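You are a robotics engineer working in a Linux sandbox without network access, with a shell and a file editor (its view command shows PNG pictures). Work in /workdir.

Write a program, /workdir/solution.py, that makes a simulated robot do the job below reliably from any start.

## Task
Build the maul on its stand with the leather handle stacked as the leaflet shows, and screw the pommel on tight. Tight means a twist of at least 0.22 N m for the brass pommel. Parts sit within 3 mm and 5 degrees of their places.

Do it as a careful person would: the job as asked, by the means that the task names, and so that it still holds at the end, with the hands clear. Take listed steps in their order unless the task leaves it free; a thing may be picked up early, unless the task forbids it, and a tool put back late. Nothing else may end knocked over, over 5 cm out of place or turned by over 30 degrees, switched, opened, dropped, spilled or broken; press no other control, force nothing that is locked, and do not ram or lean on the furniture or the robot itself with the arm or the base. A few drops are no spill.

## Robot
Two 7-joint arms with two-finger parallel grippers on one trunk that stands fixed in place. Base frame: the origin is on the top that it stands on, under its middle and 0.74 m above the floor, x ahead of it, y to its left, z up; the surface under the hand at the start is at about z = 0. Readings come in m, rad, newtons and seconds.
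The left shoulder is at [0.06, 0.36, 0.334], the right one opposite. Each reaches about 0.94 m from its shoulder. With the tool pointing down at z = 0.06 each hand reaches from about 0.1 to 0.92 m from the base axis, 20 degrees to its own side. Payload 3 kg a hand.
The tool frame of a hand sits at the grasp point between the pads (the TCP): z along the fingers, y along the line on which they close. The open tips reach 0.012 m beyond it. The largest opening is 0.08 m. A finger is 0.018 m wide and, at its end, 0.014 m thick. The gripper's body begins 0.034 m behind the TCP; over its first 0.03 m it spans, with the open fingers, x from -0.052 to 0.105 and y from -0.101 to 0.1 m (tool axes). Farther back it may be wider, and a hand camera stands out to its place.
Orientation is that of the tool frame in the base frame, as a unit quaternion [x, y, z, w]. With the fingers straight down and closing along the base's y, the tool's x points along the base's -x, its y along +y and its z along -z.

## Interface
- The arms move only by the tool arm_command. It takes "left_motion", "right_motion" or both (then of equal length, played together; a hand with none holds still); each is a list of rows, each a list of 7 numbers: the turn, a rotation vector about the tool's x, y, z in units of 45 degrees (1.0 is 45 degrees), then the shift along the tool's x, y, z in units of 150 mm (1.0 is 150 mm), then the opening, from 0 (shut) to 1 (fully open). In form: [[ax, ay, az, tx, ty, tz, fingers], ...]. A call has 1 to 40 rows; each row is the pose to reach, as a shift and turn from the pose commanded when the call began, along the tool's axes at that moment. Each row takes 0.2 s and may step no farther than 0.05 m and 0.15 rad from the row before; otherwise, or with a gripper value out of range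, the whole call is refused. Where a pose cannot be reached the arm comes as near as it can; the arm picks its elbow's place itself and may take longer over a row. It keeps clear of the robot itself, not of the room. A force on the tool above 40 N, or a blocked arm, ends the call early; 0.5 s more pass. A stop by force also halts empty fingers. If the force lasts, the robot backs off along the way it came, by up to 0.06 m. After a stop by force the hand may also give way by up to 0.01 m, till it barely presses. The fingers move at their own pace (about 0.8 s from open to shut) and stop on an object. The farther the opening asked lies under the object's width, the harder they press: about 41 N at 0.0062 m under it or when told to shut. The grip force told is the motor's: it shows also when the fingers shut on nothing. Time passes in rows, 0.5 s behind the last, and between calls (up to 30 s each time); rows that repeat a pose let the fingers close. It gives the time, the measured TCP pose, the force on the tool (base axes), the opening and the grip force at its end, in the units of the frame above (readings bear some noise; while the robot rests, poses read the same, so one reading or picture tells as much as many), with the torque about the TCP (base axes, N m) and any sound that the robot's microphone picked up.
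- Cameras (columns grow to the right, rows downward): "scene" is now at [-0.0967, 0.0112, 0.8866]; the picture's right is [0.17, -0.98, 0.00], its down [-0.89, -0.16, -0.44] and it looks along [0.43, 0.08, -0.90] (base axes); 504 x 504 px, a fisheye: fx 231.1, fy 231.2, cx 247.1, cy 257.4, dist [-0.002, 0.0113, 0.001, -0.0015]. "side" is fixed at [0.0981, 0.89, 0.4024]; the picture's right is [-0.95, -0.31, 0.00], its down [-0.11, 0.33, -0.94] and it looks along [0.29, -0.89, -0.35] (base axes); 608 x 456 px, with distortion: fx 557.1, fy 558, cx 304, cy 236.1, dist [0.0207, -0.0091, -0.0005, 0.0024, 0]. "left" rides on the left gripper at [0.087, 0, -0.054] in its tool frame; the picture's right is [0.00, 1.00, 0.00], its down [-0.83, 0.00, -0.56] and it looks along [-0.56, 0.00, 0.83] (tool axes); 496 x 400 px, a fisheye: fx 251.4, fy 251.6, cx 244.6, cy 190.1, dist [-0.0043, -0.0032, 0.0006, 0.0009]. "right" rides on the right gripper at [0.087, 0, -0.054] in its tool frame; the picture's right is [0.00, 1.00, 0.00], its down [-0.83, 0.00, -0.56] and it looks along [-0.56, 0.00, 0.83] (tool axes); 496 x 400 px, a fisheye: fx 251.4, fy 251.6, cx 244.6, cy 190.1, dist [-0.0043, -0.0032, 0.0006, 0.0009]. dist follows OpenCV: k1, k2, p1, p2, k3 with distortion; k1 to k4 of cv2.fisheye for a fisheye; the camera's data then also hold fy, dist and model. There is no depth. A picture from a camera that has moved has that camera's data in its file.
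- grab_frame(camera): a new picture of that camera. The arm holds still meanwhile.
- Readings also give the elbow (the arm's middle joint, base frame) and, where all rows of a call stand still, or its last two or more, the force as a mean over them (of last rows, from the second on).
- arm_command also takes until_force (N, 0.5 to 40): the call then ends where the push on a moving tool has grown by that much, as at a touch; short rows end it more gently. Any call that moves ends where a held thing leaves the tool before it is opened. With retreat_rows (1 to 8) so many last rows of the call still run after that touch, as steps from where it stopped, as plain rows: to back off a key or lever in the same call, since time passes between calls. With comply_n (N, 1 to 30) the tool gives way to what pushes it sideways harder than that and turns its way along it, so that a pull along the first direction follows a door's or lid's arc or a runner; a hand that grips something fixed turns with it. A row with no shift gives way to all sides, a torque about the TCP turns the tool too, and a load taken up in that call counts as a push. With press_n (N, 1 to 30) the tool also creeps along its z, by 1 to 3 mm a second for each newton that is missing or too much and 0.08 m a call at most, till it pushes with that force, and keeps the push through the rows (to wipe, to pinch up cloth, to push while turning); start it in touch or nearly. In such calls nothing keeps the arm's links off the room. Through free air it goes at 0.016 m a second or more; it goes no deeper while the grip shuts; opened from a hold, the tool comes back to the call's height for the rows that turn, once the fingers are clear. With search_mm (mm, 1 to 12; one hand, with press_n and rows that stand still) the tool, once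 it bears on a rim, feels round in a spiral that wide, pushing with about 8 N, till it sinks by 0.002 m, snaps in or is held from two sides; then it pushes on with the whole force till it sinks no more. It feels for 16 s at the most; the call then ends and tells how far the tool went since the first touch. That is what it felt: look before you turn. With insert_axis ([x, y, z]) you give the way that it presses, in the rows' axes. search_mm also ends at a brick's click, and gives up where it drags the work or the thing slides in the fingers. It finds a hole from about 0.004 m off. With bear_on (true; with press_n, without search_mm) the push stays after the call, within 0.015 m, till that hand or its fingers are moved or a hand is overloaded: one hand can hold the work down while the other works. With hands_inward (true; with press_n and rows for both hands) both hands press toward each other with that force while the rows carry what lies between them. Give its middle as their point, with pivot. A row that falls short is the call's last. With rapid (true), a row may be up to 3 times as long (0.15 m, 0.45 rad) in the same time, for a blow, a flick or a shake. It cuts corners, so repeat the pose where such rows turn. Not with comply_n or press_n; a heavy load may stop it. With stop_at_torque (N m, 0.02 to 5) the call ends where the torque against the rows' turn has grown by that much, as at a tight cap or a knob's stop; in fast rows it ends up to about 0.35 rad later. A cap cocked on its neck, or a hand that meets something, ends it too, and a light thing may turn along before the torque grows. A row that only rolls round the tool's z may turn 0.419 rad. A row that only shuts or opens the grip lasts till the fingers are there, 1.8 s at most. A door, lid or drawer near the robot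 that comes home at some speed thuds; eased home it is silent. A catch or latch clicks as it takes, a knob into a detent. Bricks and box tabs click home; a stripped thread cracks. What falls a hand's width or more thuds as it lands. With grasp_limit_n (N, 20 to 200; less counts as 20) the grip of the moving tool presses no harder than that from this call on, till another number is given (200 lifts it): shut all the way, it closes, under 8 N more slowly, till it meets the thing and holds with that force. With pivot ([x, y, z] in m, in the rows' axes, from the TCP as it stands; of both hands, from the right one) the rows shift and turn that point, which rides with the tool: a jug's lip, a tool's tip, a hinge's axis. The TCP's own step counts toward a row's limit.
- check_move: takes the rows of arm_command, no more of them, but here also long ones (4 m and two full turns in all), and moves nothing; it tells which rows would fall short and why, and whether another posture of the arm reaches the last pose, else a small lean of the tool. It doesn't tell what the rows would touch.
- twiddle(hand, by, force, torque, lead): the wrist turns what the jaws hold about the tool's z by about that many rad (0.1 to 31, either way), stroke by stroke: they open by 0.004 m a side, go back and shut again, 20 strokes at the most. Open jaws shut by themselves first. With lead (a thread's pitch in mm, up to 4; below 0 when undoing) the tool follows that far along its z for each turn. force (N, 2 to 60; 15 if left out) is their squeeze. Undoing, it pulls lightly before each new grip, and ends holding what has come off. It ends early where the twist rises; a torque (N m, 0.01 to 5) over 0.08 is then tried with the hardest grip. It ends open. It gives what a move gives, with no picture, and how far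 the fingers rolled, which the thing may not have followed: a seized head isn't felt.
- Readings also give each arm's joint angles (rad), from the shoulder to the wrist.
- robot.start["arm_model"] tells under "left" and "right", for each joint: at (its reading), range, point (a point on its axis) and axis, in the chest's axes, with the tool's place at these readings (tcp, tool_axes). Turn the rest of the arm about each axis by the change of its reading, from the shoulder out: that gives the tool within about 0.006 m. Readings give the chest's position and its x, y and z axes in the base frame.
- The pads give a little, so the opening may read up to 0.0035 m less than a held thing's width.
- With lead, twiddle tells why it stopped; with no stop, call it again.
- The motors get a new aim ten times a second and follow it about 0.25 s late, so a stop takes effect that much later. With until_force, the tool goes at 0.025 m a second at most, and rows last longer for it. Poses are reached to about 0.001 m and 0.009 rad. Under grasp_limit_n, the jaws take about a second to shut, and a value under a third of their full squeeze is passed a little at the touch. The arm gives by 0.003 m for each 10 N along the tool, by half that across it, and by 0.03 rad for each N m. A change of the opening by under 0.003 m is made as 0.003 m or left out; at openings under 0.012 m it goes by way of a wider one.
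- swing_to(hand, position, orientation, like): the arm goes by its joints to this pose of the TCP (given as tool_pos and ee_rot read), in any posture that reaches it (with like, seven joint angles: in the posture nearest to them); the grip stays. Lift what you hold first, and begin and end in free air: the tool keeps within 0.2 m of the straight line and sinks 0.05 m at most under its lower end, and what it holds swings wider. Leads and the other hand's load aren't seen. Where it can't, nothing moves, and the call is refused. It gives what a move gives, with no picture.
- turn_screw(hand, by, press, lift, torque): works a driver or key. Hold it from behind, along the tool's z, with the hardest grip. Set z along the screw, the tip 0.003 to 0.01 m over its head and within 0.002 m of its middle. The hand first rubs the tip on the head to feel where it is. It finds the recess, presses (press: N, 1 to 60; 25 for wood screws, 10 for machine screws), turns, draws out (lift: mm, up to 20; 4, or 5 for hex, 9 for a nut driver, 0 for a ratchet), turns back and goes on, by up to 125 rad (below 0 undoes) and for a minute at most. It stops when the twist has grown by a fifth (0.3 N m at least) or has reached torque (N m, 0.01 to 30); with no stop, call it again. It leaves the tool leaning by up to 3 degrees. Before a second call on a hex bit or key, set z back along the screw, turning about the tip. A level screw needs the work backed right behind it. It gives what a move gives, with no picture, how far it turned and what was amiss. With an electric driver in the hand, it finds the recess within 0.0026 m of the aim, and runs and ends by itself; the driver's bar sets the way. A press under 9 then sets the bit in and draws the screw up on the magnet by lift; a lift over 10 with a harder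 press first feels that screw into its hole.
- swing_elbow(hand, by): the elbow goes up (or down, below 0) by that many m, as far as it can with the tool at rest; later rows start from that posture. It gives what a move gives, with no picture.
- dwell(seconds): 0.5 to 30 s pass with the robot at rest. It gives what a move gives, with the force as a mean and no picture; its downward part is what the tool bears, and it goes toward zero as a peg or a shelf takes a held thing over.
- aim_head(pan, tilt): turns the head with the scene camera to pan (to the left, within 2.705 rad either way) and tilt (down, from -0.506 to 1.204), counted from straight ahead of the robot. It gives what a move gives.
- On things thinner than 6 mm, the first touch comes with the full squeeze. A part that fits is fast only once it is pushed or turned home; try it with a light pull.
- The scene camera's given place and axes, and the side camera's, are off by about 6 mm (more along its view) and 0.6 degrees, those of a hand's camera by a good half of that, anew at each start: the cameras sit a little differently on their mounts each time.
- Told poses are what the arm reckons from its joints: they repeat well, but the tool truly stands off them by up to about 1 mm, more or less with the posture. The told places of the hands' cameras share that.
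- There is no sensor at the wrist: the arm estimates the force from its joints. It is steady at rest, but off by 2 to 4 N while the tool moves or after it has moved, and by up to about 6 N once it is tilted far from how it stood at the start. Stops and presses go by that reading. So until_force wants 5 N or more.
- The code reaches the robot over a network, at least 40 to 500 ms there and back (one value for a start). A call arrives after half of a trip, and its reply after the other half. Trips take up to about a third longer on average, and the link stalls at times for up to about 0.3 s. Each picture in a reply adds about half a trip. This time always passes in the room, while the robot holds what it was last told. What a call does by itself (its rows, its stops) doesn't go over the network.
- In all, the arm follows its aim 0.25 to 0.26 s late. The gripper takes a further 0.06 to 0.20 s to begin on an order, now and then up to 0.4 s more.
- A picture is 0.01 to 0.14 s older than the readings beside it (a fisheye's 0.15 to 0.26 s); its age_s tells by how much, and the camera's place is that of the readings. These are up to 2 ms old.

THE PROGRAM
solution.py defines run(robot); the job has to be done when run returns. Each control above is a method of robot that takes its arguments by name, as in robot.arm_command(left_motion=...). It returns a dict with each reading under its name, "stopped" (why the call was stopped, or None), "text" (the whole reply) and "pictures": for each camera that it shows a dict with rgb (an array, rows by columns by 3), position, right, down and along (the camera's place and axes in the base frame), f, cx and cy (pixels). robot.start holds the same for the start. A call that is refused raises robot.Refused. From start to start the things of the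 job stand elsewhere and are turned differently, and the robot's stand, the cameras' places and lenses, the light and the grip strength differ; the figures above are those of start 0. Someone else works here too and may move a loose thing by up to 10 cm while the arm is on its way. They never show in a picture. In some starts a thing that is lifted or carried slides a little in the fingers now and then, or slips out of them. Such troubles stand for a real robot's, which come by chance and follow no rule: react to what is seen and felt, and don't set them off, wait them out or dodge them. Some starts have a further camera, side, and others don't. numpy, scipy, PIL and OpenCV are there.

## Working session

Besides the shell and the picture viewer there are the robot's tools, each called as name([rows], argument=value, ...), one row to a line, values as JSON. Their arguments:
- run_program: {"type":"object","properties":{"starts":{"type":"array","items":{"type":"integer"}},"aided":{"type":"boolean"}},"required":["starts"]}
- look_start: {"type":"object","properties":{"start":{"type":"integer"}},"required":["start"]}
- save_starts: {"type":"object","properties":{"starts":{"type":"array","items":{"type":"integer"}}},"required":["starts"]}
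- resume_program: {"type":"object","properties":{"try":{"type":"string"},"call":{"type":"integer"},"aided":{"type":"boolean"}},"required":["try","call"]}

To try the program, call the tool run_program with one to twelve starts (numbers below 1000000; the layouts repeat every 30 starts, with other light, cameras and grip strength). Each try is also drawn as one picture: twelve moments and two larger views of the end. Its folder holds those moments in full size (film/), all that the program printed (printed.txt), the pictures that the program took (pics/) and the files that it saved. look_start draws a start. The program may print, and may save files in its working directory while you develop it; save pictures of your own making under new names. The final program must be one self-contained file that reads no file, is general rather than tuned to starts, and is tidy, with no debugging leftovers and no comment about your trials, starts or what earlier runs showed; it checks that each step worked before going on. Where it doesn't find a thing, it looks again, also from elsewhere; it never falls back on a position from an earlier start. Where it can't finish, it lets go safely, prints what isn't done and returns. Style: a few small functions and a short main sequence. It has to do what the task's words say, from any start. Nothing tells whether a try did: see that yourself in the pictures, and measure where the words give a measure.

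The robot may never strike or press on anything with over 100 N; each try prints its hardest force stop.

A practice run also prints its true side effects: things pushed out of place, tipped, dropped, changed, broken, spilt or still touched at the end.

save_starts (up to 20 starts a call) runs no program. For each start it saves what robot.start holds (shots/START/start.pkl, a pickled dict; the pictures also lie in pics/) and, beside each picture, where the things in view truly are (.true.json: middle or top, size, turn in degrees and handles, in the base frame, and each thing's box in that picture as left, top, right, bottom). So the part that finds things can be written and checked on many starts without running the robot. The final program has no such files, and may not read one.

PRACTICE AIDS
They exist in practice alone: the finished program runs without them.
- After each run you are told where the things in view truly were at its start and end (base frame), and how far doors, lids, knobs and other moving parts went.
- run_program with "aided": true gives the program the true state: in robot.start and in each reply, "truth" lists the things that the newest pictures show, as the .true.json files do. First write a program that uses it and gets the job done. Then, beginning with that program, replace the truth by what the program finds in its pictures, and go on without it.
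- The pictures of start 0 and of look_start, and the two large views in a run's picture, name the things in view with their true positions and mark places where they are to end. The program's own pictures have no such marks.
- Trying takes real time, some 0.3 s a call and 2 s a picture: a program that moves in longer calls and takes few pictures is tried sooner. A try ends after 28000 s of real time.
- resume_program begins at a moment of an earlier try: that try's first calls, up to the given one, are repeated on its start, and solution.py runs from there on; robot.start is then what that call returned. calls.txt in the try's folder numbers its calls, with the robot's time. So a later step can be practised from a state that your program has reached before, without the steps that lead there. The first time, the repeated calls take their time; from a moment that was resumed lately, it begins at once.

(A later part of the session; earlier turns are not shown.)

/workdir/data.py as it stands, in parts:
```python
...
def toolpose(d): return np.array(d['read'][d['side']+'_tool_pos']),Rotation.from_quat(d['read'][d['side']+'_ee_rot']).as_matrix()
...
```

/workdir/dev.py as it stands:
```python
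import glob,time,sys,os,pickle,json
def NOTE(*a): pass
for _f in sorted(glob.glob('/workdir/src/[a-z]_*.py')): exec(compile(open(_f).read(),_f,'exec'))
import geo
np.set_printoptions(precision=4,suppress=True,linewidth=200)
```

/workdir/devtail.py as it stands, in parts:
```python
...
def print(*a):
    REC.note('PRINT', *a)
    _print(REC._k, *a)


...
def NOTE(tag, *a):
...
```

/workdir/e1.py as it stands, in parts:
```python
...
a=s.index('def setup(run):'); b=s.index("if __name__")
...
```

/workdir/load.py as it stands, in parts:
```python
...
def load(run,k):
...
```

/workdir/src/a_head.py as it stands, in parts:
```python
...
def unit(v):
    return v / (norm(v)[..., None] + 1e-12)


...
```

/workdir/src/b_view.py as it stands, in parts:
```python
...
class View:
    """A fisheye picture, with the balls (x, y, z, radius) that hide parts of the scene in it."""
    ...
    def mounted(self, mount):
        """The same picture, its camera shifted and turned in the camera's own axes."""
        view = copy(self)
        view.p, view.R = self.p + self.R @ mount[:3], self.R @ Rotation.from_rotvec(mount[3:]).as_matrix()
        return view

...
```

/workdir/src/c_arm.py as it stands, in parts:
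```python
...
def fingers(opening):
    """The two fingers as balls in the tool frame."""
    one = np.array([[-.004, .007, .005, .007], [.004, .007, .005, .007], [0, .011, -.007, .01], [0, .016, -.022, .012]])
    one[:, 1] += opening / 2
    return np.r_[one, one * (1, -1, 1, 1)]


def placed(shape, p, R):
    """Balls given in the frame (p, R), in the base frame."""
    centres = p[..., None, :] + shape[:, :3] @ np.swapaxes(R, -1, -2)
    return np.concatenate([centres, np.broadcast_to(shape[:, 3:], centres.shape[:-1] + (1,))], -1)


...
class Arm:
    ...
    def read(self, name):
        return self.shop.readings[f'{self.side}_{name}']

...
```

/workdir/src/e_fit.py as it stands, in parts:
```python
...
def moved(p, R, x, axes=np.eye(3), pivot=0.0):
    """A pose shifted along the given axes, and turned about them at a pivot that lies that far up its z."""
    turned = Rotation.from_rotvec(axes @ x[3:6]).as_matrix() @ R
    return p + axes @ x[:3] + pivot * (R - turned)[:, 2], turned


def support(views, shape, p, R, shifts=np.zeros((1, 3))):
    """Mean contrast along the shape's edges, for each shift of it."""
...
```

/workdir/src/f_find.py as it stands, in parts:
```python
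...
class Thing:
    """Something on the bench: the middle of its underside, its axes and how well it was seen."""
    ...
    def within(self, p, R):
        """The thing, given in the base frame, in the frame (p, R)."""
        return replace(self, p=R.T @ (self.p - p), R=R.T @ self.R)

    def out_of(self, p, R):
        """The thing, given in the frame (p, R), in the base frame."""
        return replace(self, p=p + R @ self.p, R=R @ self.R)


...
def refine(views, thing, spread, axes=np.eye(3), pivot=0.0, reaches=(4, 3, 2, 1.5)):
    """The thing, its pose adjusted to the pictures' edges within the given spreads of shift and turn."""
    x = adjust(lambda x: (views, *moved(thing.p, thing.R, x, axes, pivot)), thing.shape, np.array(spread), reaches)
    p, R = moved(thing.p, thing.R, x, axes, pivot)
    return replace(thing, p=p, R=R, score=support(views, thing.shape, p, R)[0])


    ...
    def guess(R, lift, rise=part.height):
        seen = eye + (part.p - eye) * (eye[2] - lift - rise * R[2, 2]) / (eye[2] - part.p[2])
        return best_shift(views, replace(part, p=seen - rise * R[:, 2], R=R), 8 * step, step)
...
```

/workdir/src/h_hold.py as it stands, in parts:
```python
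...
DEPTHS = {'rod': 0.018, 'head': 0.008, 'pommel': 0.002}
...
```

```bash
cd /workdir && cat q9.py; echo ------; cat q10.py; echo ------; cat data.py; echo -----; cat load.py; echo ----; cat devtail.py; echo ----; cat probe5.py; ls runs | tail -12
```

```text
from load import *
run='040_start207'
f,S=load(run,50)
mounts={a.side:a.mount for a in S.arms}
R=recs(run)
ims=[]
for lo,hi in ((75,95),(99,119),(123,142)):
    V=[view(d,mounts[d['side']]) for d in R if lo<=d['k']<=hi]
    t0=time.time(); S.take_stock(V)
    print(time.time()-t0,[(t.kind,(t.p+t.axis*t.height/2).round(3).tolist(),round(np.degrees(t.tilt)),round(t.score,2)) for t in S.loose if t.colour=='brass'],S.maul.p)
    rod=[t for t in S.loose if t.kind=='rod'][0]
    ims+=[crop(v,rod.shape,rod.p,rod.R) for v in sorted((v for v in V if v.shows(rod.p[None])[0]),key=lambda v:norm(v.p-rod.p))[:3]]
sheet(ims,3)
dev.Arm.look=lambda s:None; dev.recognise=lambda shop,th,v:setattr(shop.robot,'w',th.width) or True; dev.measure=lambda *a:None; dev.sits_right=lambda *a:True
raise_hands(S); build_on(S,'rod'); print('ok',f.swings)
------
from stock import *
from load import load
cells = np.arange(-45, 46) * CELL
radius=np.hypot(*np.meshgrid(cells, cells))
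def cand(V,S,w,blue):
    g=S.room.grid(.017); shares,seen=colour_maps(V,S.room,g); outer=.018
    inside, around = (radius < outer), abs(radius - 1.35 * outer - 0.005) < 0.004
    clutter = 0.5 + 0.5 * seen - shares['mat'] - shares['wood'] + shares['brass']-blue*shares['blue']
    a,b=cv2.filter2D(shares['brass'], -1, inside / inside.sum()),cv2.filter2D(clutter, -1, around / around.sum())
    sc=cv2.GaussianBlur(a-w*b,None,1)*S.room.holds(g); out=[]
    for _ in range(5):
        k=sc.argmax(); p=g.reshape(-1,3)[k]; out.append('%.2f(%.2f,%.2f)@%.2f,%.2f'%(sc.max(),a.flat[k],b.flat[k],p[0],p[1])); sc[norm(g-p)<1.9*outer]=0
    return out
if sys.argv[1]=='0':
  run='040_start207'; f,S=load(run,50); mounts={a.side:a.mount for a in S.arms}; R=recs(run)
  for lo,hi in ((75,95),(99,119),(123,142)):
    V=[view(d,mounts[d['side']]) for d in R if lo<=d['k']<=hi]
    print(cand(V,S,.25,0)[2:],cand(V,S,.6,1)[2:])
for run in ALL[int(sys.argv[1])::2]:
    S,V=first(run); print(run,' '.join(cand(V,S,.25,0)[2:]),flush=True)
------
from dev import *
BASES=np.concatenate([balls((.06,.36,.0),(.06,.36,.34),6,.085),balls((.06,-.36,.0),(.06,-.36,.34),6,.085),balls((-.04,0,0),(-.04,0,.4),8,.06)])
def recs(run): 
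    out=[]
    for f in sorted(glob.glob(f'/workdir/runs/{run}/rec/*.pkl')):
        d=pickle.load(open(f,'rb')); d['k']=int(f[-7:-4]); out.append(d)
    return out
def toolpose(d): return np.array(d['read'][d['side']+'_tool_pos']),Rotation.from_quat(d['read'][d['side']+'_ee_rot']).as_matrix()
def view(d,mount=np.zeros(6)):
    p,R=toolpose(d); v=View(d['pic'],np.r_[placed(fingers(d['read'][d['side']+'_width']+0.004)*(1,1,1,1.35),p,R),BASES]).mounted(mount)
    g=plane(np.arange(0,0.7,0.01),np.arange(-0.55,0.6,0.01),0).reshape(-1,3); v.mat=mat_colour(v.colours(g[v.shows(g)])); return v
def roomof(run): return find_room(View(geo.start(num(run)%30)['pictures']['scene']))
def things(s): return json.load(open(sorted(glob.glob(f'/workdir/shots/{s%30}/pics/*scene*.true.json'))[0]))['things']
RUNS=[os.path.basename(r) for r in sorted(glob.glob('/workdir/runs/01[01]_*'))]
def num(run): return int(run.split('start')[1])
def crop(v,shape,p,R,size=60,k=5,label=''):
    pts,n=contour(v,shape,p,R); uv=v.project(p+pts@R.T); 
    if len(uv): c=(uv.min(0)+uv.max(0))/2; size=max(np.ptp(uv,axis=0).max()*0.65,20)
    else: c=v.project(p); size=40
    k=150/size; M=np.array([[-k,0,150+k*c[0]],[0,-k,150+k*c[1]]])
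    im=cv2.warpAffine(v.picture['rgb'],M,(300,300),flags=cv2.INTER_CUBIC)
    for u in uv: cv2.circle(im,tuple(((M@[*u,1])*16).astype(int).tolist()),14,(255,0,255),-1,cv2.LINE_AA,4)
    for i,l in enumerate(label.split('\n')): cv2.putText(im,l,(3,13+14*i),0,0.42,(255,255,0),1)
    return im
def sheet(ims,cols=6,name='m'):
    ims=list(ims)
    while len(ims)%cols: ims.append(ims[0]*0)
    geo.save(name,np.vstack([np.hstack(ims[i:i+cols]) for i in range(0,len(ims),cols)]))
def calls(run):
    f=open(f'/workdir/runs/{run}/all.pkl','rb'); out=[]
    while True:
        try: out.append(pickle.load(f))
        except EOFError: return out
-----
from dry import *
def load(run,k):
    n=int(run.split('start')[1]); f=Fake(geo.start(n%30)); S=f.shop=Shop(f)
    s=pickle.load(open(f'runs/{run}/state/{k:03d}.pkl','rb'))
    T=lambda d:None if d is None else Thing(**{k:v for k,v in d.items() if k in Thing.__dataclass_fields__})
    S.room=Room(**s['room']); S.maul=T(s['maul']); S.loose=[T(t) for t in s['loose']]
    for key in s:
        if key not in('room','maul','loose','arms'): setattr(S,key,s[key])
    for a,(o,h,m) in zip(S.arms,s['arms']): a.opening,a.held,a.mount=o,T(h),m
    with open(f'runs/{run}/all.pkl','rb') as fh:
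        while True:
            try: kk,name,tag,kw,r=pickle.load(fh)
            except EOFError: break
            if kk>k: break
            S.readings.update(r)
    return f,S
----


# ======== dev only
import sys, os, pickle, time, traceback
sys.path.insert(0, '/workdir')
from rec import Rec
np.set_printoptions(precision=4, suppress=True, linewidth=200)
REC, SHOP = None, None
_print = print


def print(*a):
    REC.note('PRINT', *a)
    _print(REC._k, *a)


def _truth(thing):
    word = {'rod': 'rod', 'head': 'head', 'stand': 'stand', 'bolster': 'bolster', 'washer': 'washer', 'pommel': 'pommel'}.get(thing.kind, thing.kind.split()[0])
    mid = thing.p + thing.axis * (thing.height / 2 if thing.kind != 'stand' else 0.0125)
    c = [np.array(t['centre']) - mid for t in REC.things if word in t['name']]
    return min(c, key=norm) * 1e3 if c else None


def _crop(v, th, label):
    pts, n = contour(v, th.shape, th.p, th.R); uv = v.project(th.p + pts @ th.R.T)
    if len(uv): c = (uv.min(0) + uv.max(0)) / 2; size = max(np.ptp(uv, axis=0).max() * 0.7, 20)
    else: c = v.project(th.p); size = 40
    k = 150 / size; M = np.array([[-k, 0, 150 + k * c[0]], [0, -k, 150 + k * c[1]]])
    im = cv2.warpAffine(v.picture['rgb'], M, (300, 300), flags=cv2.INTER_CUBIC)
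    for u in uv: cv2.circle(im, tuple(((M @ [*u, 1]) * 16).astype(int).tolist()), 14, (255, 0, 255), -1, cv2.LINE_AA, 4)
    for i, l in enumerate(label.split('\n')): cv2.putText(im, l, (3, 13 + 14 * i), 0, 0.42, (255, 255, 0), 1)
    return im


def NOTE(tag, *a):
    try:
        views = [v for x in a for v in (x if isinstance(x, list) else [x]) if isinstance(v, View)]
        things = [x for x in a if isinstance(x, Thing)]
        txt = []
        for x in a:
            if isinstance(x, Thing):
                e = _truth(x)
                txt.append('[%s p%s tilt%.1f sc%.2f%s]' % (x.kind, x.p, np.degrees(x.tilt), x.score, '' if e is None else ' err%s' % e.round(1)))
            elif isinstance(x, Arm): txt.append(x.side)
            elif isinstance(x, View) or isinstance(x, list) and x and isinstance(x[0], View): pass
            else: txt.append(str(np.round(x, 3) if isinstance(x, (np.ndarray, float, list)) else x))
        REC.note('   NOTE', REC._k, tag, *txt)
        os.makedirs('crops', exist_ok=True)
        for i, th in enumerate(things[:1] if tag == 'seen' else things):
            for j, v in enumerate(views):
                e = _truth(th)
                lab = '%d %s %s\nsc%.2f tilt%.0f\n%s' % (REC._k, tag, th.kind, th.score, np.degrees(th.tilt), '' if e is None else e.round(1))
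                cv2.imwrite('crops/%03d_%s_%d%d.png' % (REC._k, tag, i, j), _crop(v, th, lab)[..., ::-1])
    except Exception:
        REC.note('NOTE failed', traceback.format_exc())


def _snapshot(shop):
    os.makedirs('state', exist_ok=True)
    d = lambda t: None if t is None else dict(t.__dict__)
    pickle.dump(dict(room=shop.room.__dict__, maul=d(shop.maul), level=shop.level, built=shop.built, loose=[d(t) for t in shop.loose], surveyed=shop.surveyed,
                     heights=shop.heights, bare=shop.bare, arms=[(a.opening, d(a.held), a.mount) for a in shop.arms]), open('state/%03d.pkl' % REC._k, 'wb'))


_persist = persist


def persist(shop, step, *arguments):
    REC.note('STEP', REC._k, step.__name__, *arguments)
    _snapshot(shop)
    return _persist(shop, step, *arguments)


_run = run


def run(robot):
    global REC
    REC = Rec(robot, 1000, 1900)
    try:
        _run(REC)
    except Exception:
        print(traceback.format_exc())
    _print('calls', REC._k, 'real %.0f' % (time.time() - REC._t0), 'cpu %.0f' % time.process_time())
----


N = int(os.getcwd().split('start')[1])
DROPS = {240: ('head', 'tan disc', 'washer'), 241: ('bolster', 'red spacer', 'pommel'), 242: ('black disc', 'natural disc', 'turquoise spacer')}.get(N, ())
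SLIDE = {240: 0.02, 241: 0.015, 242: 0.023, 243: 0.018, 244: 0.025}.get(N, 0)
DONE = set()
_put_on, _pick = put_on, pick


def put_on(shop, arm):
    _put_on(shop, arm)
    kind = arm.held.kind
    if kind in DROPS and kind not in DONE:
        DONE.add(kind)
        arm.grip(min(arm.held.width + 0.02, 0.08))
        raise Trouble(f'probe: dropped {kind} on the rod')


def pick(shop, thing):
    slide = SLIDE if thing.kind == 'rod' and not thing.lies else SLIDE * 0.5 if thing.kind == 'head' else 0
    keep = dict(DEPTHS)
    if slide:
        DEPTHS[thing.kind] -= slide
    try:
        arm = _pick(shop, thing)
    finally:
        DEPTHS.update(keep)
    if slide:
        arm.held.p = arm.held.p + slide * arm.held.axis
    return arm
040_start226
040_start234
040_start237
040_start267
041_start207
041_start210
041_start218
041_start240
041_start241
041_start242
041_start243
041_start244
```

```bash
cd /workdir && cat stock.py; echo -----; cat build.py; ls runs/041_start244 runs/041_start244/state | head -60
```

```text
from dry import *
import dev
NAMES={'maul rod':'rod','maul head':'head','brass bolster':'bolster','steel washer':'washer'}
def truth(n):
    out=[]
    for t in things(n):
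        if 'stand' in t['name']: continue
        out.append((NAMES.get(t['name'],t['name'].replace(' leather','')),np.array(t['centre'])))
    return out
ALL=[r.split('/')[-2] for r in sorted(glob.glob('/workdir/runs/*/state')) if len(os.listdir(r))>1 and '037' not in r and '038' not in r]
def first(run):
    f=Fake(geo.start(num(run)%30)); S=f.shop=Shop(f); st=sorted(glob.glob(f'/workdir/runs/{run}/state/*.pkl'))
    s=pickle.load(open(st[1],'rb')); mounts=dict(zip(('left','right'),[a[2] for a in s['arms']])); end=int(st[1][-7:-4])
    ds=[d for d in recs(run) if d['k']<=end and 'survey' in d['tag']]
    ds=ds[-(7 if run>='035' else 6):]
    S.room=Room(**s['room'])
    return S,[view(d,mounts[d['side']]) for d in ds]
if __name__=='__main__':
  for run in ALL[int(sys.argv[1])::int(sys.argv[2])]:
    t0=time.time(); S,V=first(run); S.take_stock(V); T=truth(num(run)); bad=[]; low=[]
    for kind,c in T:
        m=[t for t in S.loose if t.kind==kind and norm((t.p+t.axis*t.height/2-c)[:2])<(0.03 if kind=='rod' else 0.012)]
        if not m: bad.append((kind,c.round(2).tolist(),[t.kind for t in S.loose if norm((t.p-c)[:2])<0.02]))
        elif m[0].lies and kind!='rod': bad.append((kind,'ROLLED'))
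        elif m[0].score<0.68: low.append((kind,round(m[0].score,2)))
    bad+=[('pommel ROLLED') for t in S.loose if t.kind=='pommel' and t.lies]
    print(run,'BAD' if bad else '',bad,low,'%.0fs'%(time.time()-t0),flush=True)
-----
import glob,sys,re
src=''.join(open(f).read() for f in sorted(glob.glob('/workdir/src/[a-z]_*.py')))
mode=sys.argv[1] if len(sys.argv)>1 else 'dev'
if mode=='final':
    src=''.join(l for l in src.splitlines(True) if not l.strip().startswith('NOTE('))
else:
    src+=open('/workdir/devtail.py').read()
    if len(sys.argv)>2: src+=open(sys.argv[2]).read()
open('/workdir/solution.py','w').write(src)
compile(src,'solution.py','exec'); print(mode,len(src.splitlines()),'lines')
runs/041_start244:
all.pkl
calls.txt
crops
film
film.png
log.txt
pics
printed.txt
rec
solution.py
state

runs/041_start244/state:
000.pkl
048.pkl
```

```bash
cd /workdir && grep -n -E "STEP|PRINT|NOTE" runs/041_start244/log.txt | cut -c1-260 | head -50; ls runs/041_start244/rec | tr '\n' ' '; ls runs/041_start244/crops | tr '\n' ' '; cat runs/041_start244/printed.txt
```

```text
1:STEP 0 prepare
25:   NOTE 23 rolled black disc 0.527 0.418 [0.256 0.344 0.025]
26:   NOTE 23 rolled black disc 0.491 0.376 [ 0.156 -0.12   0.016]
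27:   NOTE 23 rolled black disc 0.435 0.305 [ 0.016 -0.027  0.017]
28:   NOTE 23 rolled tan disc 0.535 0.419 [ 0.203 -0.227  0.016]
29:   NOTE 23 rolled tan disc 0.275 0.315 [0.657 0.519 0.017]
30:   NOTE 23 hollow False -0.4924065
31:   NOTE 23 rolled pommel 0.475 0.4 [ 0.391 -0.337  0.027]
32:   NOTE 23 hollow False -0.46700197
33:   NOTE 23 rolled pommel 0.446 0.387 [0.372 0.254 0.027]
34:   NOTE 23 hollow False -0.09293786
35:   NOTE 23 rolled pommel 0.348 0.351 [0.352 0.374 0.027]
36:   NOTE 23 rolled natural disc 0.522 0.347 [0.436 0.425 0.025]
49:   NOTE 35 calib right [ 2.108  2.927  3.394 -7.504  0.913 -2.031] [stand p[ 0.3292  0.0126 -0.0008] tilt0.0 sc0.54 err[ 0.8 -0.6  1.3]] [0.707 0.779 0.725 0.73 ]
63:   NOTE 48 calib left [-1.335  0.622 -5.075 -2.07   3.472 -5.377] [stand p[ 0.3304  0.0125 -0.0002] tilt0.0 sc0.54 err[-0.4 -0.5  0.7]] [0.651 0.749 0.672 0.69 ]
64:   NOTE 48 rolled black disc 0.422 0.309 [0.024 0.018 0.017]
65:   NOTE 48 rolled tan disc 0.356 0.304 [0.671 0.519 0.017]
66:   NOTE 48 hollow False -0.7146366
67:   NOTE 48 rolled pommel 0.503 0.389 [ 0.398 -0.331  0.026]
68:   NOTE 48 hollow False 0.36609384
69:   NOTE 48 rolled pommel 0.458 0.403 [0.379 0.257 0.027]
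70:   NOTE 48 hollow False -0.03437966
71:   NOTE 48 rolled pommel 0.355 0.377 [0.35  0.368 0.026]
72:   NOTE 48 rolled natural disc 0.532 0.378 [0.45  0.44  0.026]
73:STEP 48 build_on rod
79:   NOTE 53 seen rod [rod p[0.3534 0.368  0.0106] tilt0.2 sc0.57 err[-0.6 -0.2 -1.1]] [rod p[0.3535 0.3682 0.0107] tilt0.1 sc0.78 err[-0.7 -0.4 -1.2]] 0.522
88:   NOTE 61 measure left [rod p[ 0.3439 -0.0359  0.0582] tilt0.1 sc0.47 err[ -1.1  -1.1 -19.7]] [stand p[0.3306 0.0127 0.    ] tilt0.0 sc0.71 err[-0.6 -0.7  0.5]]
89:   NOTE 61 prior [rod p[ 0.3422 -0.0352  0.0654] tilt0.3 sc0.78 err[  0.4  -1.5 -26.9]]
91:PRINT the left hand fell short; trying again
123:   NOTE 93 rolled black disc 0.35 0.296 [ 0.014 -0.031  0.017]
124:   NOTE 93 rolled tan disc 0.37 0.36 [0.674 0.492 0.016]
125:   NOTE 93 hollow False -0.23347408
126:   NOTE 93 rolled pommel 0.501 0.393 [ 0.393 -0.339  0.027]
127:   NOTE 93 hollow False -0.2365894
128:   NOTE 93 rolled pommel 0.48 0.415 [0.377 0.251 0.027]
129:   NOTE 93 hollow True -0.033325836
130:   NOTE 93 rolled pommel 0.42 0.393 [0.5   0.336 0.018]
131:   NOTE 93 rolled natural disc 0.514 0.382 [0.45  0.44  0.026]
138:   NOTE 99 seen rod [rod p[0.5014 0.3341 0.0019] tilt0.1 sc0.47 err[-0.5 -0.2 -1.4]] [rod p[0.5009 0.3347 0.0021] tilt0.2 sc0.76 err[-0.2 -0.7 -1.6]] 0.447
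146:PRINT the rod slipped out of the fingers; trying again
172:   NOTE 131 rolled black disc 0.274 0.279 [0.056 0.01  0.017]
173:   NOTE 131 rolled tan disc 0.242 0.294 [0.675 0.524 0.016]
174:   NOTE 131 hollow False -0.037543617
175:   NOTE 131 rolled pommel 0.495 0.411 [ 0.399 -0.335  0.027]
176:   NOTE 131 hollow False -0.25064164
177:   NOTE 131 rolled pommel 0.5 0.42 [0.374 0.25  0.027]
178:   NOTE 131 rolled natural disc 0.537 0.376 [0.432 0.439 0.025]
179:PRINT no rod in view; trying again
203:   NOTE 154 rolled black disc 0.307 0.292 [0.015 0.013 0.016]
204:   NOTE 154 rolled tan disc 0.349 0.416 [0.614 0.407 0.016]
004.pkl 007.pkl 010.pkl 014.pkl 017.pkl 020.pkl 023.pkl 026.pkl 029.pkl 032.pkl 035.pkl 039.pkl 042.pkl 045.pkl 048.pkl 051.pkl 053.pkl 061.pkl 074.pkl 077.pkl 080.pkl 084.pkl 087.pkl 090.pkl 093.pkl 097.pkl 099.pkl 112.pkl 115.pkl 118.pkl 122.pkl 125.pkl 128.pkl 131.pkl 135.pkl 138.pkl 141.pkl 145.pkl 148.pkl 151.pkl 154.pkl 053_seen_00.png 053_seen_01.png 061_measure_00.png 061_measure_10.png 099_seen_00.png 099_seen_01.png 62 the left hand fell short; trying again
106 the rod slipped out of the fingers; trying again
131 no rod in view; trying again
154 no rod in view
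154 giving up. Not done: rod, head, bolster, black disc, turquoise spacer, tan disc, natural disc, red spacer, tan disc, red spacer, natural disc, tan disc, turquoise spacer, black disc, washer, pommel, tightening the pommel
calls 155 real 472 cpu 128
```

```bash
cd /workdir && for s in 240 241 242 243; do echo == $s; grep -E "PRINT|measure|prior|lowered" runs/041_start$s/log.txt | grep -E "rod|PRINT" | cut -c1-230 | head -12; done
```

```text
== 240
   NOTE 63 measure left [rod p[ 0.3901 -0.017   0.057 ] tilt1.1 sc0.49 err[  0.3   0.4 -16.5]] [stand p[0.3509 0.0087 0.    ] tilt0.0 sc0.74 err[0.1 0.3 0.5]]
   NOTE 63 prior [rod p[ 0.3934 -0.0182  0.065 ] tilt0.2 sc0.82 err[ -1.2   0.5 -24.5]]
   NOTE 66 lowered rod [ 0.614  0.085 29.572] [ 0.2 -1.  -2.9]
   NOTE 68 lowered rod [ 0.314 -0.015 28.472] [ 0.5 -1.8 -2.8]
   NOTE 70 lowered rod [ 0.914  0.585 28.672] [-0.1 -0.8 -4.2]
   NOTE 72 lowered rod [-0.886  0.885 28.472] [-0.8 -0.6 -3.6]
   NOTE 74 lowered rod [-0.386  0.185 28.172] [-0.1 -0.5 -1.6]
   NOTE 76 lowered rod [-1.286 -1.015 27.872] [-0.8 -0.8 -2.8]
   NOTE 78 lowered rod [ 0.814 -1.215 28.572] [ 0.7 -0.5 -3.1]
   NOTE 80 lowered rod [-0.386 -0.015 28.672] [ 0.2 -0.7 -2.7]
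   NOTE 84 measure left [rod p[ 0.3968 -0.0203  0.0622] tilt1.4 sc0.51 err[ 0.4  1.2 -0.6]] [stand p[0.351  0.0087 0.    ] tilt0.0 sc0.73 err[0.  0.3 0.5]]
   NOTE 84 prior [rod p[ 0.3929 -0.0192  0.0652] tilt0.1 sc0.49 err[ 2.1  1.1 -3.7]]
== 241
   NOTE 62 measure left [rod p[0.3787 0.0578 0.0526] tilt0.1 sc0.58 err[ 2.   0.3 -4.1]] [stand p[0.3294 0.0705 0.    ] tilt0.0 sc0.77 err[ 0.6 -0.5  0.5]]
   NOTE 62 prior [rod p[0.3788 0.0584 0.065 ] tilt0.2 sc0.84 err[  1.9  -0.3 -16.5]]
   NOTE 65 lowered rod [ 0.206 -0.175 22.583] [-0.1  0.1 -2.6]
PRINT probe: dropped bolster on the rod; trying again
PRINT probe: dropped red spacer on the rod; trying again
PRINT probe: dropped pommel on the rod; trying again
PRINT The maul is built and its pommel is tight.
== 242
   NOTE 62 measure left [rod p[ 0.3492 -0.0052  0.0634] tilt1.0 sc0.41 err[  0.6   0.5 -21.8]] [stand p[0.3212 0.0414 0.    ] tilt0.0 sc0.67 err[0.8 0.6 0.5]]
   NOTE 62 prior [rod p[0.3492 0.0002 0.0654] tilt0.2 sc0.89 err[  0.1  -3.3 -23.9]]
PRINT the left hand fell short; trying again
   NOTE 107 measure left [rod p[ 0.311  -0.0094  0.0437] tilt0.7 sc0.58 err[ 0.6  0.2 -2.2]] [stand p[0.3213 0.0418 0.    ] tilt0.0 sc0.73 err[0.7 0.2 0.5]]
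   NOTE 107 prior [rod p[ 0.3121 -0.008   0.0648] tilt0.3 sc0.80 err[ -0.4  -0.4 -23.3]]
   NOTE 110 lowered rod [ 0.875  0.183 21.168] [ 0.5  2.7 -1.3]
PRINT probe: dropped black disc on the rod; trying again
PRINT probe: dropped turquoise spacer on the rod; trying again
PRINT probe: dropped natural disc on the rod; trying again
PRINT The maul is built and its pommel is tight.
== 243
   NOTE 80 measure right [rod p[ 0.3454 -0.0732  0.0553] tilt0.3 sc0.50 err[ 1.3 -0.3 -8.8]] [stand p[ 0.2966 -0.0681  0.    ] tilt0.0 sc0.73 err[0.4 0.1 0.5]]
   NOTE 80 prior [rod p[ 0.3462 -0.0734  0.0653] tilt0.2 sc0.67 err[  0.6   0.2 -18.8]]
   NOTE 83 lowered rod [-0.114  0.073 26.633] [ 0.4 -0.2 -2.1]
   NOTE 85 lowered rod [ 0.986  0.173 26.633] [ 1.  -0.2 -1. ]
   NOTE 87 lowered rod [ 0.386  0.273 27.033] [ 1.9  0.5 -2.6]
   NOTE 89 lowered rod [-0.714  1.573 26.733] [ 0.6  1.4 -3.3]
   NOTE 91 lowered rod [-0.914  0.073 26.933] [ 0.6 -0.2 -3.2]
   NOTE 93 lowered rod [-0.014 -0.627 27.133] [ 1.2  0.4 -1.7]
   NOTE 95 lowered rod [-0.014 -1.427 26.733] [ 2.3  0.8 -2.8]
   NOTE 97 lowered rod [-0.014 -0.227 27.033] [ 1.6 -0.7 -2.9]
   NOTE 101 measure right [rod p[ 0.3461 -0.0735  0.0578] tilt0.0 sc0.50 err[ 0.9 -0.6 -1.3]] [stand p[ 0.2963 -0.0682  0.    ] tilt0.0 sc0.73 err[0.7 0.2 0.5]]
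   NOTE 101 prior [rod p[ 0.3461 -0.0734  0.0652] tilt0.1 sc0.50 err[ 0.8 -0.7 -8.7]]
```

```bash
cd /workdir && cat > q11.py <<'EOF'
from load import *
import re
def cases():
    out=[]
    for log in sorted(glob.glob('runs/0[34]*/log.txt')):
        run=log.split('/')[1]
        if run<'031' or run[:3] in('032','033','037','038'): continue
        L=open(log).read().splitlines()
        for i,l in enumerate(L):
            m=re.match(r'\s+NOTE (\d+) prior \[rod p\[(.*?)\].*err\[(.*?)\]',l)
            if m:
                k=int(m[1]); p=np.array(m[2].split(),float); err=np.array(m[3].split(),float)
                f=f'runs/{run}/rec/{k:03d}.pkl'
                if os.path.exists(f): out.append((run,k,p,err))
    return out
if __name__=='__main__':
    C=cases(); print(len(C))
    for c in C: print(c)
    d=pickle.load(open(f'runs/{C[-1][0]}/rec/{C[-1][1]:03d}.pkl','rb')); print(d.keys(), [t for t in d['read'].get('truth',[]) if 'rod' in t['name']] if 'truth' in d['read'] else d['read'].keys())
EOF
python q11.py; python cm.py 4 'runs/041_start24*/crops/*measure_00.png' 2>&1 | tail -1; cat cm.py
```

```text
45
('031_start128', 96, array([0.396 , 0.0949, 0.04  ]), array([-0.1, -0.8, -0.5]))
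('031_start136', 125, array([0.3901, 0.0973, 0.04  ]), array([ 0.6, -0.5,  0.5]))
('031_start137', 100, array([ 0.302 , -0.0206,  0.0402]), array([ 0.9,  0.3, -0.7]))
('031_start138', 58, array([0.3594, 0.0787, 0.0403]), array([-0.6,  0.3, -1.8]))
('031_start139', 62, array([ 0.3992, -0.1708,  0.0404]), array([ 0.7, -0.3,  0.1]))
('031_start144', 95, array([ 0.3971, -0.0208,  0.0403]), array([ 0. ,  0.8, -3.8]))
('031_start148', 59, array([ 0.3729, -0.0626,  0.0397]), array([ 1. , -0.7, -0.2]))
('031_start166', 117, array([0.3872, 0.1117, 0.0402]), array([ 0.9,  0.5, -0.7]))
('035_start183', 80, array([ 0.347 , -0.0743,  0.0399]), array([ 0.2, -0.7, -0.4]))
('035_start185', 62, array([0.4034, 0.0596, 0.0395]), array([-0.3, -0.8, -1. ]))
('035_start186', 84, array([0.3977, 0.1006, 0.0403]), array([ 0.9,  0.3, -0.8]))
('035_start191', 62, array([0.3556, 0.0465, 0.0405]), array([-0.1, -0.5, -1. ]))
('035_start192', 62, array([0.3499, 0.0144, 0.0399]), array([ 1.1, -0.5, -0.4]))
('035_start193', 61, array([0.4154, 0.0031, 0.0401]), array([ 0.6,  1. , -1.6]))
('036_start183', 80, array([ 0.347 , -0.0731,  0.0404]), array([ 0.1,  0.3, -0.9]))
('036_start185', 62, array([0.3737, 0.0192, 0.0394]), array([-1. ,  0.6, -0.9]))
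('036_start194', 63, array([ 0.2754, -0.0123,  0.0401]), array([ 1.5,  0.1, -1.6]))
('036_start195', 64, array([ 0.3926, -0.0802,  0.0403]), array([ 0. , -0. , -2.8]))
('036_start196', 132, array([0.3207, 0.1366, 0.0399]), array([ 0.1,  1.5, -1.4]))
('036_start197', 122, array([ 0.3126, -0.0131,  0.0404]), array([ 0. ,  0.7, -2.9]))
('036_start198', 63, array([0.3604, 0.0802, 0.0398]), array([ 0.9, -0.1, -0.3]))
('036_start200', 61, array([0.3283, 0.0321, 0.0401]), array([ 1.1,  0.1, -0.6]))
('036_start201', 62, array([ 0.3651, -0.0091,  0.0395]), array([-0.2, -0.9, -2. ]))
('036_start203', 83, array([ 0.3432, -0.1067,  0.0399]), array([ 0. , -0.3, -0.4]))
('036_start204', 101, array([0.4058, 0.016 , 0.0401]), array([-0.7, -0.3,  0.4]))
('036_start215', 62, array([0.3755, 0.0196, 0.0399]), array([ 0.1, -0.7, -1.4]))
('040_start198', 63, array([0.3604, 0.0818, 0.0398]), array([-0.2, -0.4,  0.7]))
('040_start201', 62, array([0.3952, 0.0293, 0.0398]), array([-0.2, -0.6, -1.3]))
('040_start207', 65, array([ 0.3065, -0.0392,  0.0446]), array([ -6.9,   4.5, -19.1]))
('040_start215', 62, array([0.3757, 0.019 , 0.0401]), array([-0.4, -0.3, -1.6]))
('040_start226', 104, array([0.39  , 0.0849, 0.0398]), array([-0. ,  0.2, -0.3]))
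('040_start234', 99, array([ 0.3883, -0.0304,  0.04  ]), array([-0.2, -0.3, -1.5]))
('040_start237', 65, array([ 0.3051, -0.0389,  0.0403]), array([ 0.1, -0.2, -0.8]))
('040_start267', 65, array([ 0.304 , -0.0385,  0.0398]), array([-0. , -0.2, -1.3]))
('041_start207', 65, array([ 0.3046, -0.0398,  0.0652]), array([ 0.3,  0.5, -0.7]))
('041_start210', 63, array([ 0.3957, -0.0165,  0.0654]), array([-1.2,  0.2, -1.9]))
('041_start218', 135, array([0.4004, 0.0807, 0.0652]), array([ 0.3,  1.2, -0.7]))
('041_start240', 63, array([ 0.3934, -0.0182,  0.065 ]), array([ -1.2,   0.5, -24.5]))
('041_start240', 84, array([ 0.3929, -0.0192,  0.0652]), array([ 2.1,  1.1, -3.7]))
('041_start241', 62, array([0.3788, 0.0584, 0.065 ]), array([  1.9,  -0.3, -16.5]))
('041_start242', 62, array([0.3492, 0.0002, 0.0654]), array([  0.1,  -3.3, -23.9]))
('041_start242', 107, array([ 0.3121, -0.008 ,  0.0648]), array([ -0.4,  -0.4, -23.3]))
('041_start243', 80, array([ 0.3462, -0.0734,  0.0653]), array([  0.6,   0.2, -18.8]))
('041_start243', 101, array([ 0.3461, -0.0734,  0.0652]), array([ 0.8, -0.7, -8.7]))
('041_start244', 61, array([ 0.3422, -0.0352,  0.0654]), array([  0.4,  -1.5, -26.9]))
dict_keys(['pic', 'tag', 'side', 'read']) [{'name': 'maul rod', 'centre': [0.343, -0.037, 0.142], 'size': [0.044, 0.051, 0.207], 'yaw': 1.0, 'tilt': 1, 'foot_top_z': [0.038, 0.246]}]
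ValueError: need at least one array to concatenate
import sys,glob,cv2,numpy as np
# cm.py cols glob...
fs=[f for g in sys.argv[2:] for f in sorted(glob.glob('/workdir/runs/'+g))]
ims=[]
for f in fs:
    i=cv2.imread(f); cv2.putText(i,f.split('/')[3][4:],(3,295),0,0.42,(0,255,255),1); ims.append(i)
c=int(sys.argv[1])
while len(ims)%c: ims.append(ims[0]*0)
cv2.imwrite('/workdir/v/m.png',np.vstack([np.hstack(ims[i:i+c]) for i in range(0,len(ims),c)])); print(len(fs))
```

```bash
cd /workdir && python cm.py 4 '041_start24*/crops/*measure_00.png' '040_start207/crops/065*measure_00.png'
```

```text
69
```

View /workdir/v/m.png

```text
read_image /workdir/v/m.png failed: ret.returncode=1, ret.stderr=b'convert: the picture is 1200x5400 pixels; each side may be at most 4096\n'
```

```bash
cd /workdir && python cm.py 4 '041_start240/crops/063*measure_00.png' '041_start241/crops/062*measure_00.png' '041_start242/crops/062*measure_00.png' '041_start242/crops/107*measure_00.png' '041_start243/crops/080*measure_00.png' '041_start244/crops/061*measure_00.png' '040_start207/crops/065*measure_00.png' '041_start210/crops/063*measure_00.png'
```

```text
8
```

View /workdir/v/m.png

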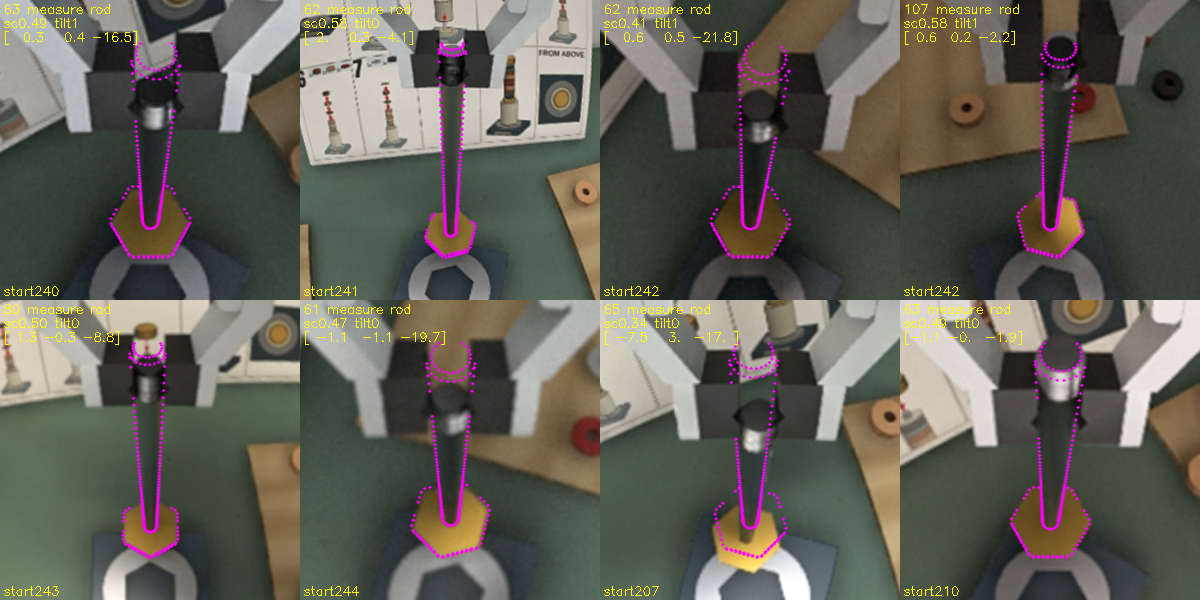

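```bash
cd /workdir && cat > q12.py <<'EOF'
from q11 import *
from types import SimpleNamespace as NS
def prep():
    out=[]
    for run,k,p,err in cases():
        d=pickle.load(open(f'runs/{run}/rec/{k:03d}.pkl','rb'))
        st=sorted(glob.glob(f'runs/{run}/state/*.pkl'))[1]; s=pickle.load(open(st,'rb'))
        mount=dict(zip(('left','right'),[a[2] for a in s['arms']]))[d['side']]
        tp,tR=toolpose(d); v=View(d['pic'],placed(fingers(d['read'][d['side']+'_width']+0.002)*(1,1,1,1.2),tp,tR)).mounted(mount)
        R=s['maul']['R']
        out.append((run,k,v,tp,tR,Thing('rod',p,R),err))
    return out
def in_hand2(arm, view, wt, dz, tipshape=None):
    held = arm.held.out_of(arm.p, arm.R)
    across = unit(np.cross(arm.R[:, 1], held.axis))
    axes = np.c_[across, np.cross(held.axis, across), held.axis]
    pivot, give = min((arm.p - held.p) @ held.axis, held.height), min(0.0015 / held.height, 0.025)
    slide = 11 + 1000 * DEPTHS.get(held.kind, 0)
    shifts = np.mgrid[-2.1:2.2:0.7, -2:2.1:0.5, -slide:2.1:1].reshape(3, -1).T / 1000
    guesses = []; tipshape=tipshape or held.shape[-1:]
    for tip in range(-4, 5):
        p, R = moved(held.p, held.R, np.array([0, 0, 0, 0, give * tip, 0]), axes, pivot)
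        doubts = abs(shifts) @ (8, 4, dz) + 0.01 * abs(tip) - wt*support([view], tipshape, p, R, shifts @ axes.T)
        scores = support([view], held.shape, p, R, shifts @ axes.T) - doubts
        k = scores.argmax()
        guesses.append((replace(held, p=p + axes @ shifts[k], R=R, score=scores[k]), doubts[k]))
    guesses = sorted(guesses, key=lambda guess: -guess[0].score)[:3]
    fits = [(refine([view], guess, [.0005, .0005, .0005, .3 * give, .3 * give, .03], axes, pivot), doubt) for guess, doubt in guesses]
    return max(fits, key=lambda one: one[0].score - one[1])[0]
if __name__=='__main__':
  for run,k,v,tp,tR,rod,err in prep()[int(sys.argv[1])::2]:
    arm=NS(p=tp,R=tR,held=rod.within(tp,tR)); res=[]
    for wt,dz,ts in ((0,3,None),(0.4,3,None),(0.4,3,[(0.005,0.195,0.207,0)]),(0.8,3,[(0.005,0.195,0.207,0)])):
        s=in_hand2(arm,v,wt,dz,ts); mid=lambda t:t.p+t.axis*t.height/2
        e=(mid(rod)+err/1e3-mid(s))*1e3; res.append('%5.1f %5.1f %5.1f'%tuple(e))
    print(run,k,'%5.1f |'%err[2],' | '.join(res),flush=True)
EOF
(python q12.py 0 > v/a.txt &  python q12.py 1 > v/b.txt; wait); sort v/a.txt v/b.txt
```

```text
031_start128 96  -0.5 |   0.1   0.3  -1.4 |   0.1   0.3  -1.4 |  -0.1   0.2  -1.0 |  -0.6  -0.1  -0.1
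031_start136 125   0.5 |   0.2  -0.2  -0.5 |   0.2  -0.2  -0.5 |  -0.2  -0.3   0.3 |  -0.6  -0.3   1.1
031_start137 100  -0.7 |   0.7   0.0  -0.7 |   0.7   0.0  -0.7 |   0.7   0.0  -0.7 |   0.6   0.1   2.1
031_start138 58  -1.8 |  -0.2   0.0  -2.7 |  -0.2   0.1  -2.7 |  -0.9  -0.1  -1.1 |  -1.1  -0.1  -0.9
031_start139 62   0.1 |   0.0  -1.2  -1.0 |   0.0  -1.2  -1.0 |   0.0  -1.2  -1.0 |  -0.4  -1.5  -0.1
031_start144 95  -3.8 |  -0.1   0.6  -2.3 |   0.2   0.3  -3.0 |  -0.3   0.6  -1.6 |  -0.3   0.6  -1.6
031_start148 59  -0.2 |   0.5  -0.5  -1.2 |   0.5  -0.5  -1.2 |   0.3  -0.4  -0.6 |   0.0   0.1   0.2
031_start166 117  -0.7 |   1.5  -0.3  -1.9 |   1.2  -0.2  -0.7 |   1.2  -0.2  -0.7 |   1.0  -0.4  -0.2
035_start183 80  -0.4 |   0.6  -0.1  -0.3 |   0.6  -0.1  -0.3 |   0.3  -0.1   0.1 |   0.6  -0.1  -0.2
035_start185 62  -1.0 |  -0.7  -1.2  -2.2 |  -0.7  -1.2  -2.2 |  -1.2  -1.2  -1.3 |  -1.2  -1.2  -1.3
035_start186 84  -0.8 |   0.8   0.6  -1.9 |   0.5   0.4  -1.9 |   0.3   0.4  -1.1 |   0.3   0.4  -1.1
035_start191 62  -1.0 |  -0.6  -0.4   0.5 |  -0.3  -0.2   0.2 |  -0.6  -0.4   0.7 |  -0.6  -0.3   0.7
035_start192 62  -0.4 |   0.9  -0.6  -1.5 |   1.4  -0.7  -2.3 |   0.9  -0.6  -1.5 |   0.4  -0.6  -0.6
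035_start193 61  -1.6 |   0.4   1.3  -1.7 |   0.4   1.3  -1.7 |   0.4   1.3  -1.7 |   0.4   1.3  -1.7
036_start183 80  -0.9 |   1.1  -0.2  -0.6 |   0.6  -0.1   0.0 |   0.3  -0.1   0.6 |   0.2  -0.1   0.4
036_start185 62  -0.9 |  -1.5  -0.4  -1.0 |  -1.3  -0.8  -1.9 |  -1.6  -0.1   1.1 |  -1.6  -0.1   1.1
036_start194 63  -1.6 |   0.6  -0.2  -1.8 |   0.7  -0.0  -1.6 |   0.4  -0.4  -2.2 |   0.4  -0.4  -2.2
036_start195 64  -2.8 |   0.6   0.1  -2.8 |   0.6   0.1  -2.8 |   0.2   0.2  -1.9 |  -0.2   0.2  -0.9
036_start196 132  -1.4 |  -0.1   1.4  -1.2 |  -0.1   1.4  -1.2 |  -0.0   1.2  -0.8 |  -0.0   1.2  -0.8
036_start197 122  -2.9 |  -0.2   0.3  -1.9 |  -0.9   1.4  14.0 |  -0.4   0.7  -1.9 |  -0.7   0.7   0.0
036_start198 63  -0.3 |   0.7   0.9  -1.3 |   0.7   0.9  -1.3 |   0.3   0.8  -0.7 |  -0.3   0.7   0.2
036_start200 61  -0.6 |   1.6   1.4  -0.6 |   2.1   0.7  -2.6 |   1.4   1.6  -0.0 |   1.2   1.9   1.1
036_start201 62  -2.0 |   0.4  -0.7  -2.8 |   0.4  -0.5  -2.1 |   0.2  -0.0  -1.4 |   0.2  -0.0  -1.4
036_start203 83  -0.4 |   0.0  -0.4  -1.5 |   0.0  -0.4  -1.5 |  -0.0  -0.2  -1.0 |  -0.0  -0.2  -1.0
036_start204 101   0.4 |  -1.1  -0.5   0.2 |  -1.1  -0.5   0.2 |  -1.5  -0.6   1.1 |  -2.6  -0.9   4.0
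036_start215 62  -1.4 |   1.0   0.2  -0.4 |   1.2  -0.1  -0.2 |   1.2  -0.1  -0.2 |   1.1  -0.1  -1.1
040_start198 63   0.7 |  -0.2   0.2  -0.9 |  -0.7   0.1  -0.4 |  -0.9   0.1  -0.0 |  -0.9   0.1  -0.0
040_start201 62  -1.3 |  -0.1  -0.2  -1.0 |  -0.1  -0.2  -1.0 |  -0.4  -0.1  -0.6 |  -0.4  -0.1  -0.6
040_start207 65 -19.1 |  -7.3   3.9 -15.2 |  -7.1   4.1 -12.0 |  -7.4   4.1 -12.9 |  -8.4   4.3 -11.0
040_start215 62  -1.6 |   0.8   0.2  -1.3 |   0.7   0.5  -0.6 |   0.8   0.2  -1.3 |   0.8   0.2  -1.3
040_start226 104  -0.3 |   0.3  -0.0  -0.2 |   0.3  -0.0  -0.2 |  -0.1   0.1   0.2 |  -0.1   0.1   0.2
040_start234 99  -1.5 |   0.2   0.4  -1.7 |   0.2   0.4  -1.7 |  -0.0   0.6  -0.6 |  -0.0   0.6  -0.6
040_start237 65  -0.8 |   0.6  -0.8  -0.9 |   0.6  -0.8  -0.9 |   0.0  -0.6  -0.0 |  -0.1  -0.6  -0.1
040_start267 65  -1.3 |  -0.1   0.7  -2.2 |   0.3   0.6  -3.3 |  -0.7   0.8  -0.6 |  -0.7   0.8  -0.6
041_start207 65  -0.7 |   0.0   0.2  -1.0 |   0.4   0.1  -1.8 |   0.0   0.2  -1.0 |   0.0   0.2  -1.0
041_start210 63  -1.9 |  -1.2   0.1  -2.1 |  -0.9  -0.2  -1.0 |  -1.2   0.0   0.0 |  -1.2   0.0   0.0
041_start218 135  -0.7 |   0.2   1.7  -0.6 |   0.2   1.7  -0.6 |  -0.9   1.3   0.9 |  -0.9   1.3   0.9
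041_start240 63 -24.5 |   1.2   0.0  -4.4 |   1.2   0.0  -4.4 |  -0.0   0.9   0.3 |  -0.0   0.9   0.3
041_start240 84  -3.7 |  -0.3   1.6   1.1 |  -0.3   1.6   1.1 |  -0.3   1.6   1.1 |  -0.8   1.9   4.1
041_start241 62 -16.5 |   2.0   0.3  -4.3 |   1.4   0.4  -1.3 |   1.2   0.5  -1.1 |   1.2   0.5  -1.1
041_start242 107 -23.3 |   0.4   0.3  -1.2 |   0.4   0.6  -0.1 |   0.5   0.6  -0.6 |   0.5   1.0   0.5
041_start242 62 -23.9 |   0.4   1.2 -17.9 |   0.5   1.1  -0.9 |   0.4   1.3  -0.1 |   0.6   0.9  -1.1
041_start243 101  -8.7 |   0.9  -0.9  -1.4 |   0.6  -0.6  -0.8 |   0.6  -0.7  -0.7 |   0.0  -0.5   0.1
041_start243 80 -18.8 |   1.0  -0.0  -8.8 |   1.0  -0.0  -8.8 |   1.0  -0.0  -8.8 |   0.6  -0.1  -7.8
041_start244 61 -26.9 |  -1.3  -1.3 -21.7 |  -1.9  -0.7  -1.7 |  -1.9  -0.5  -1.9 |  -2.2   0.2   2.1
```

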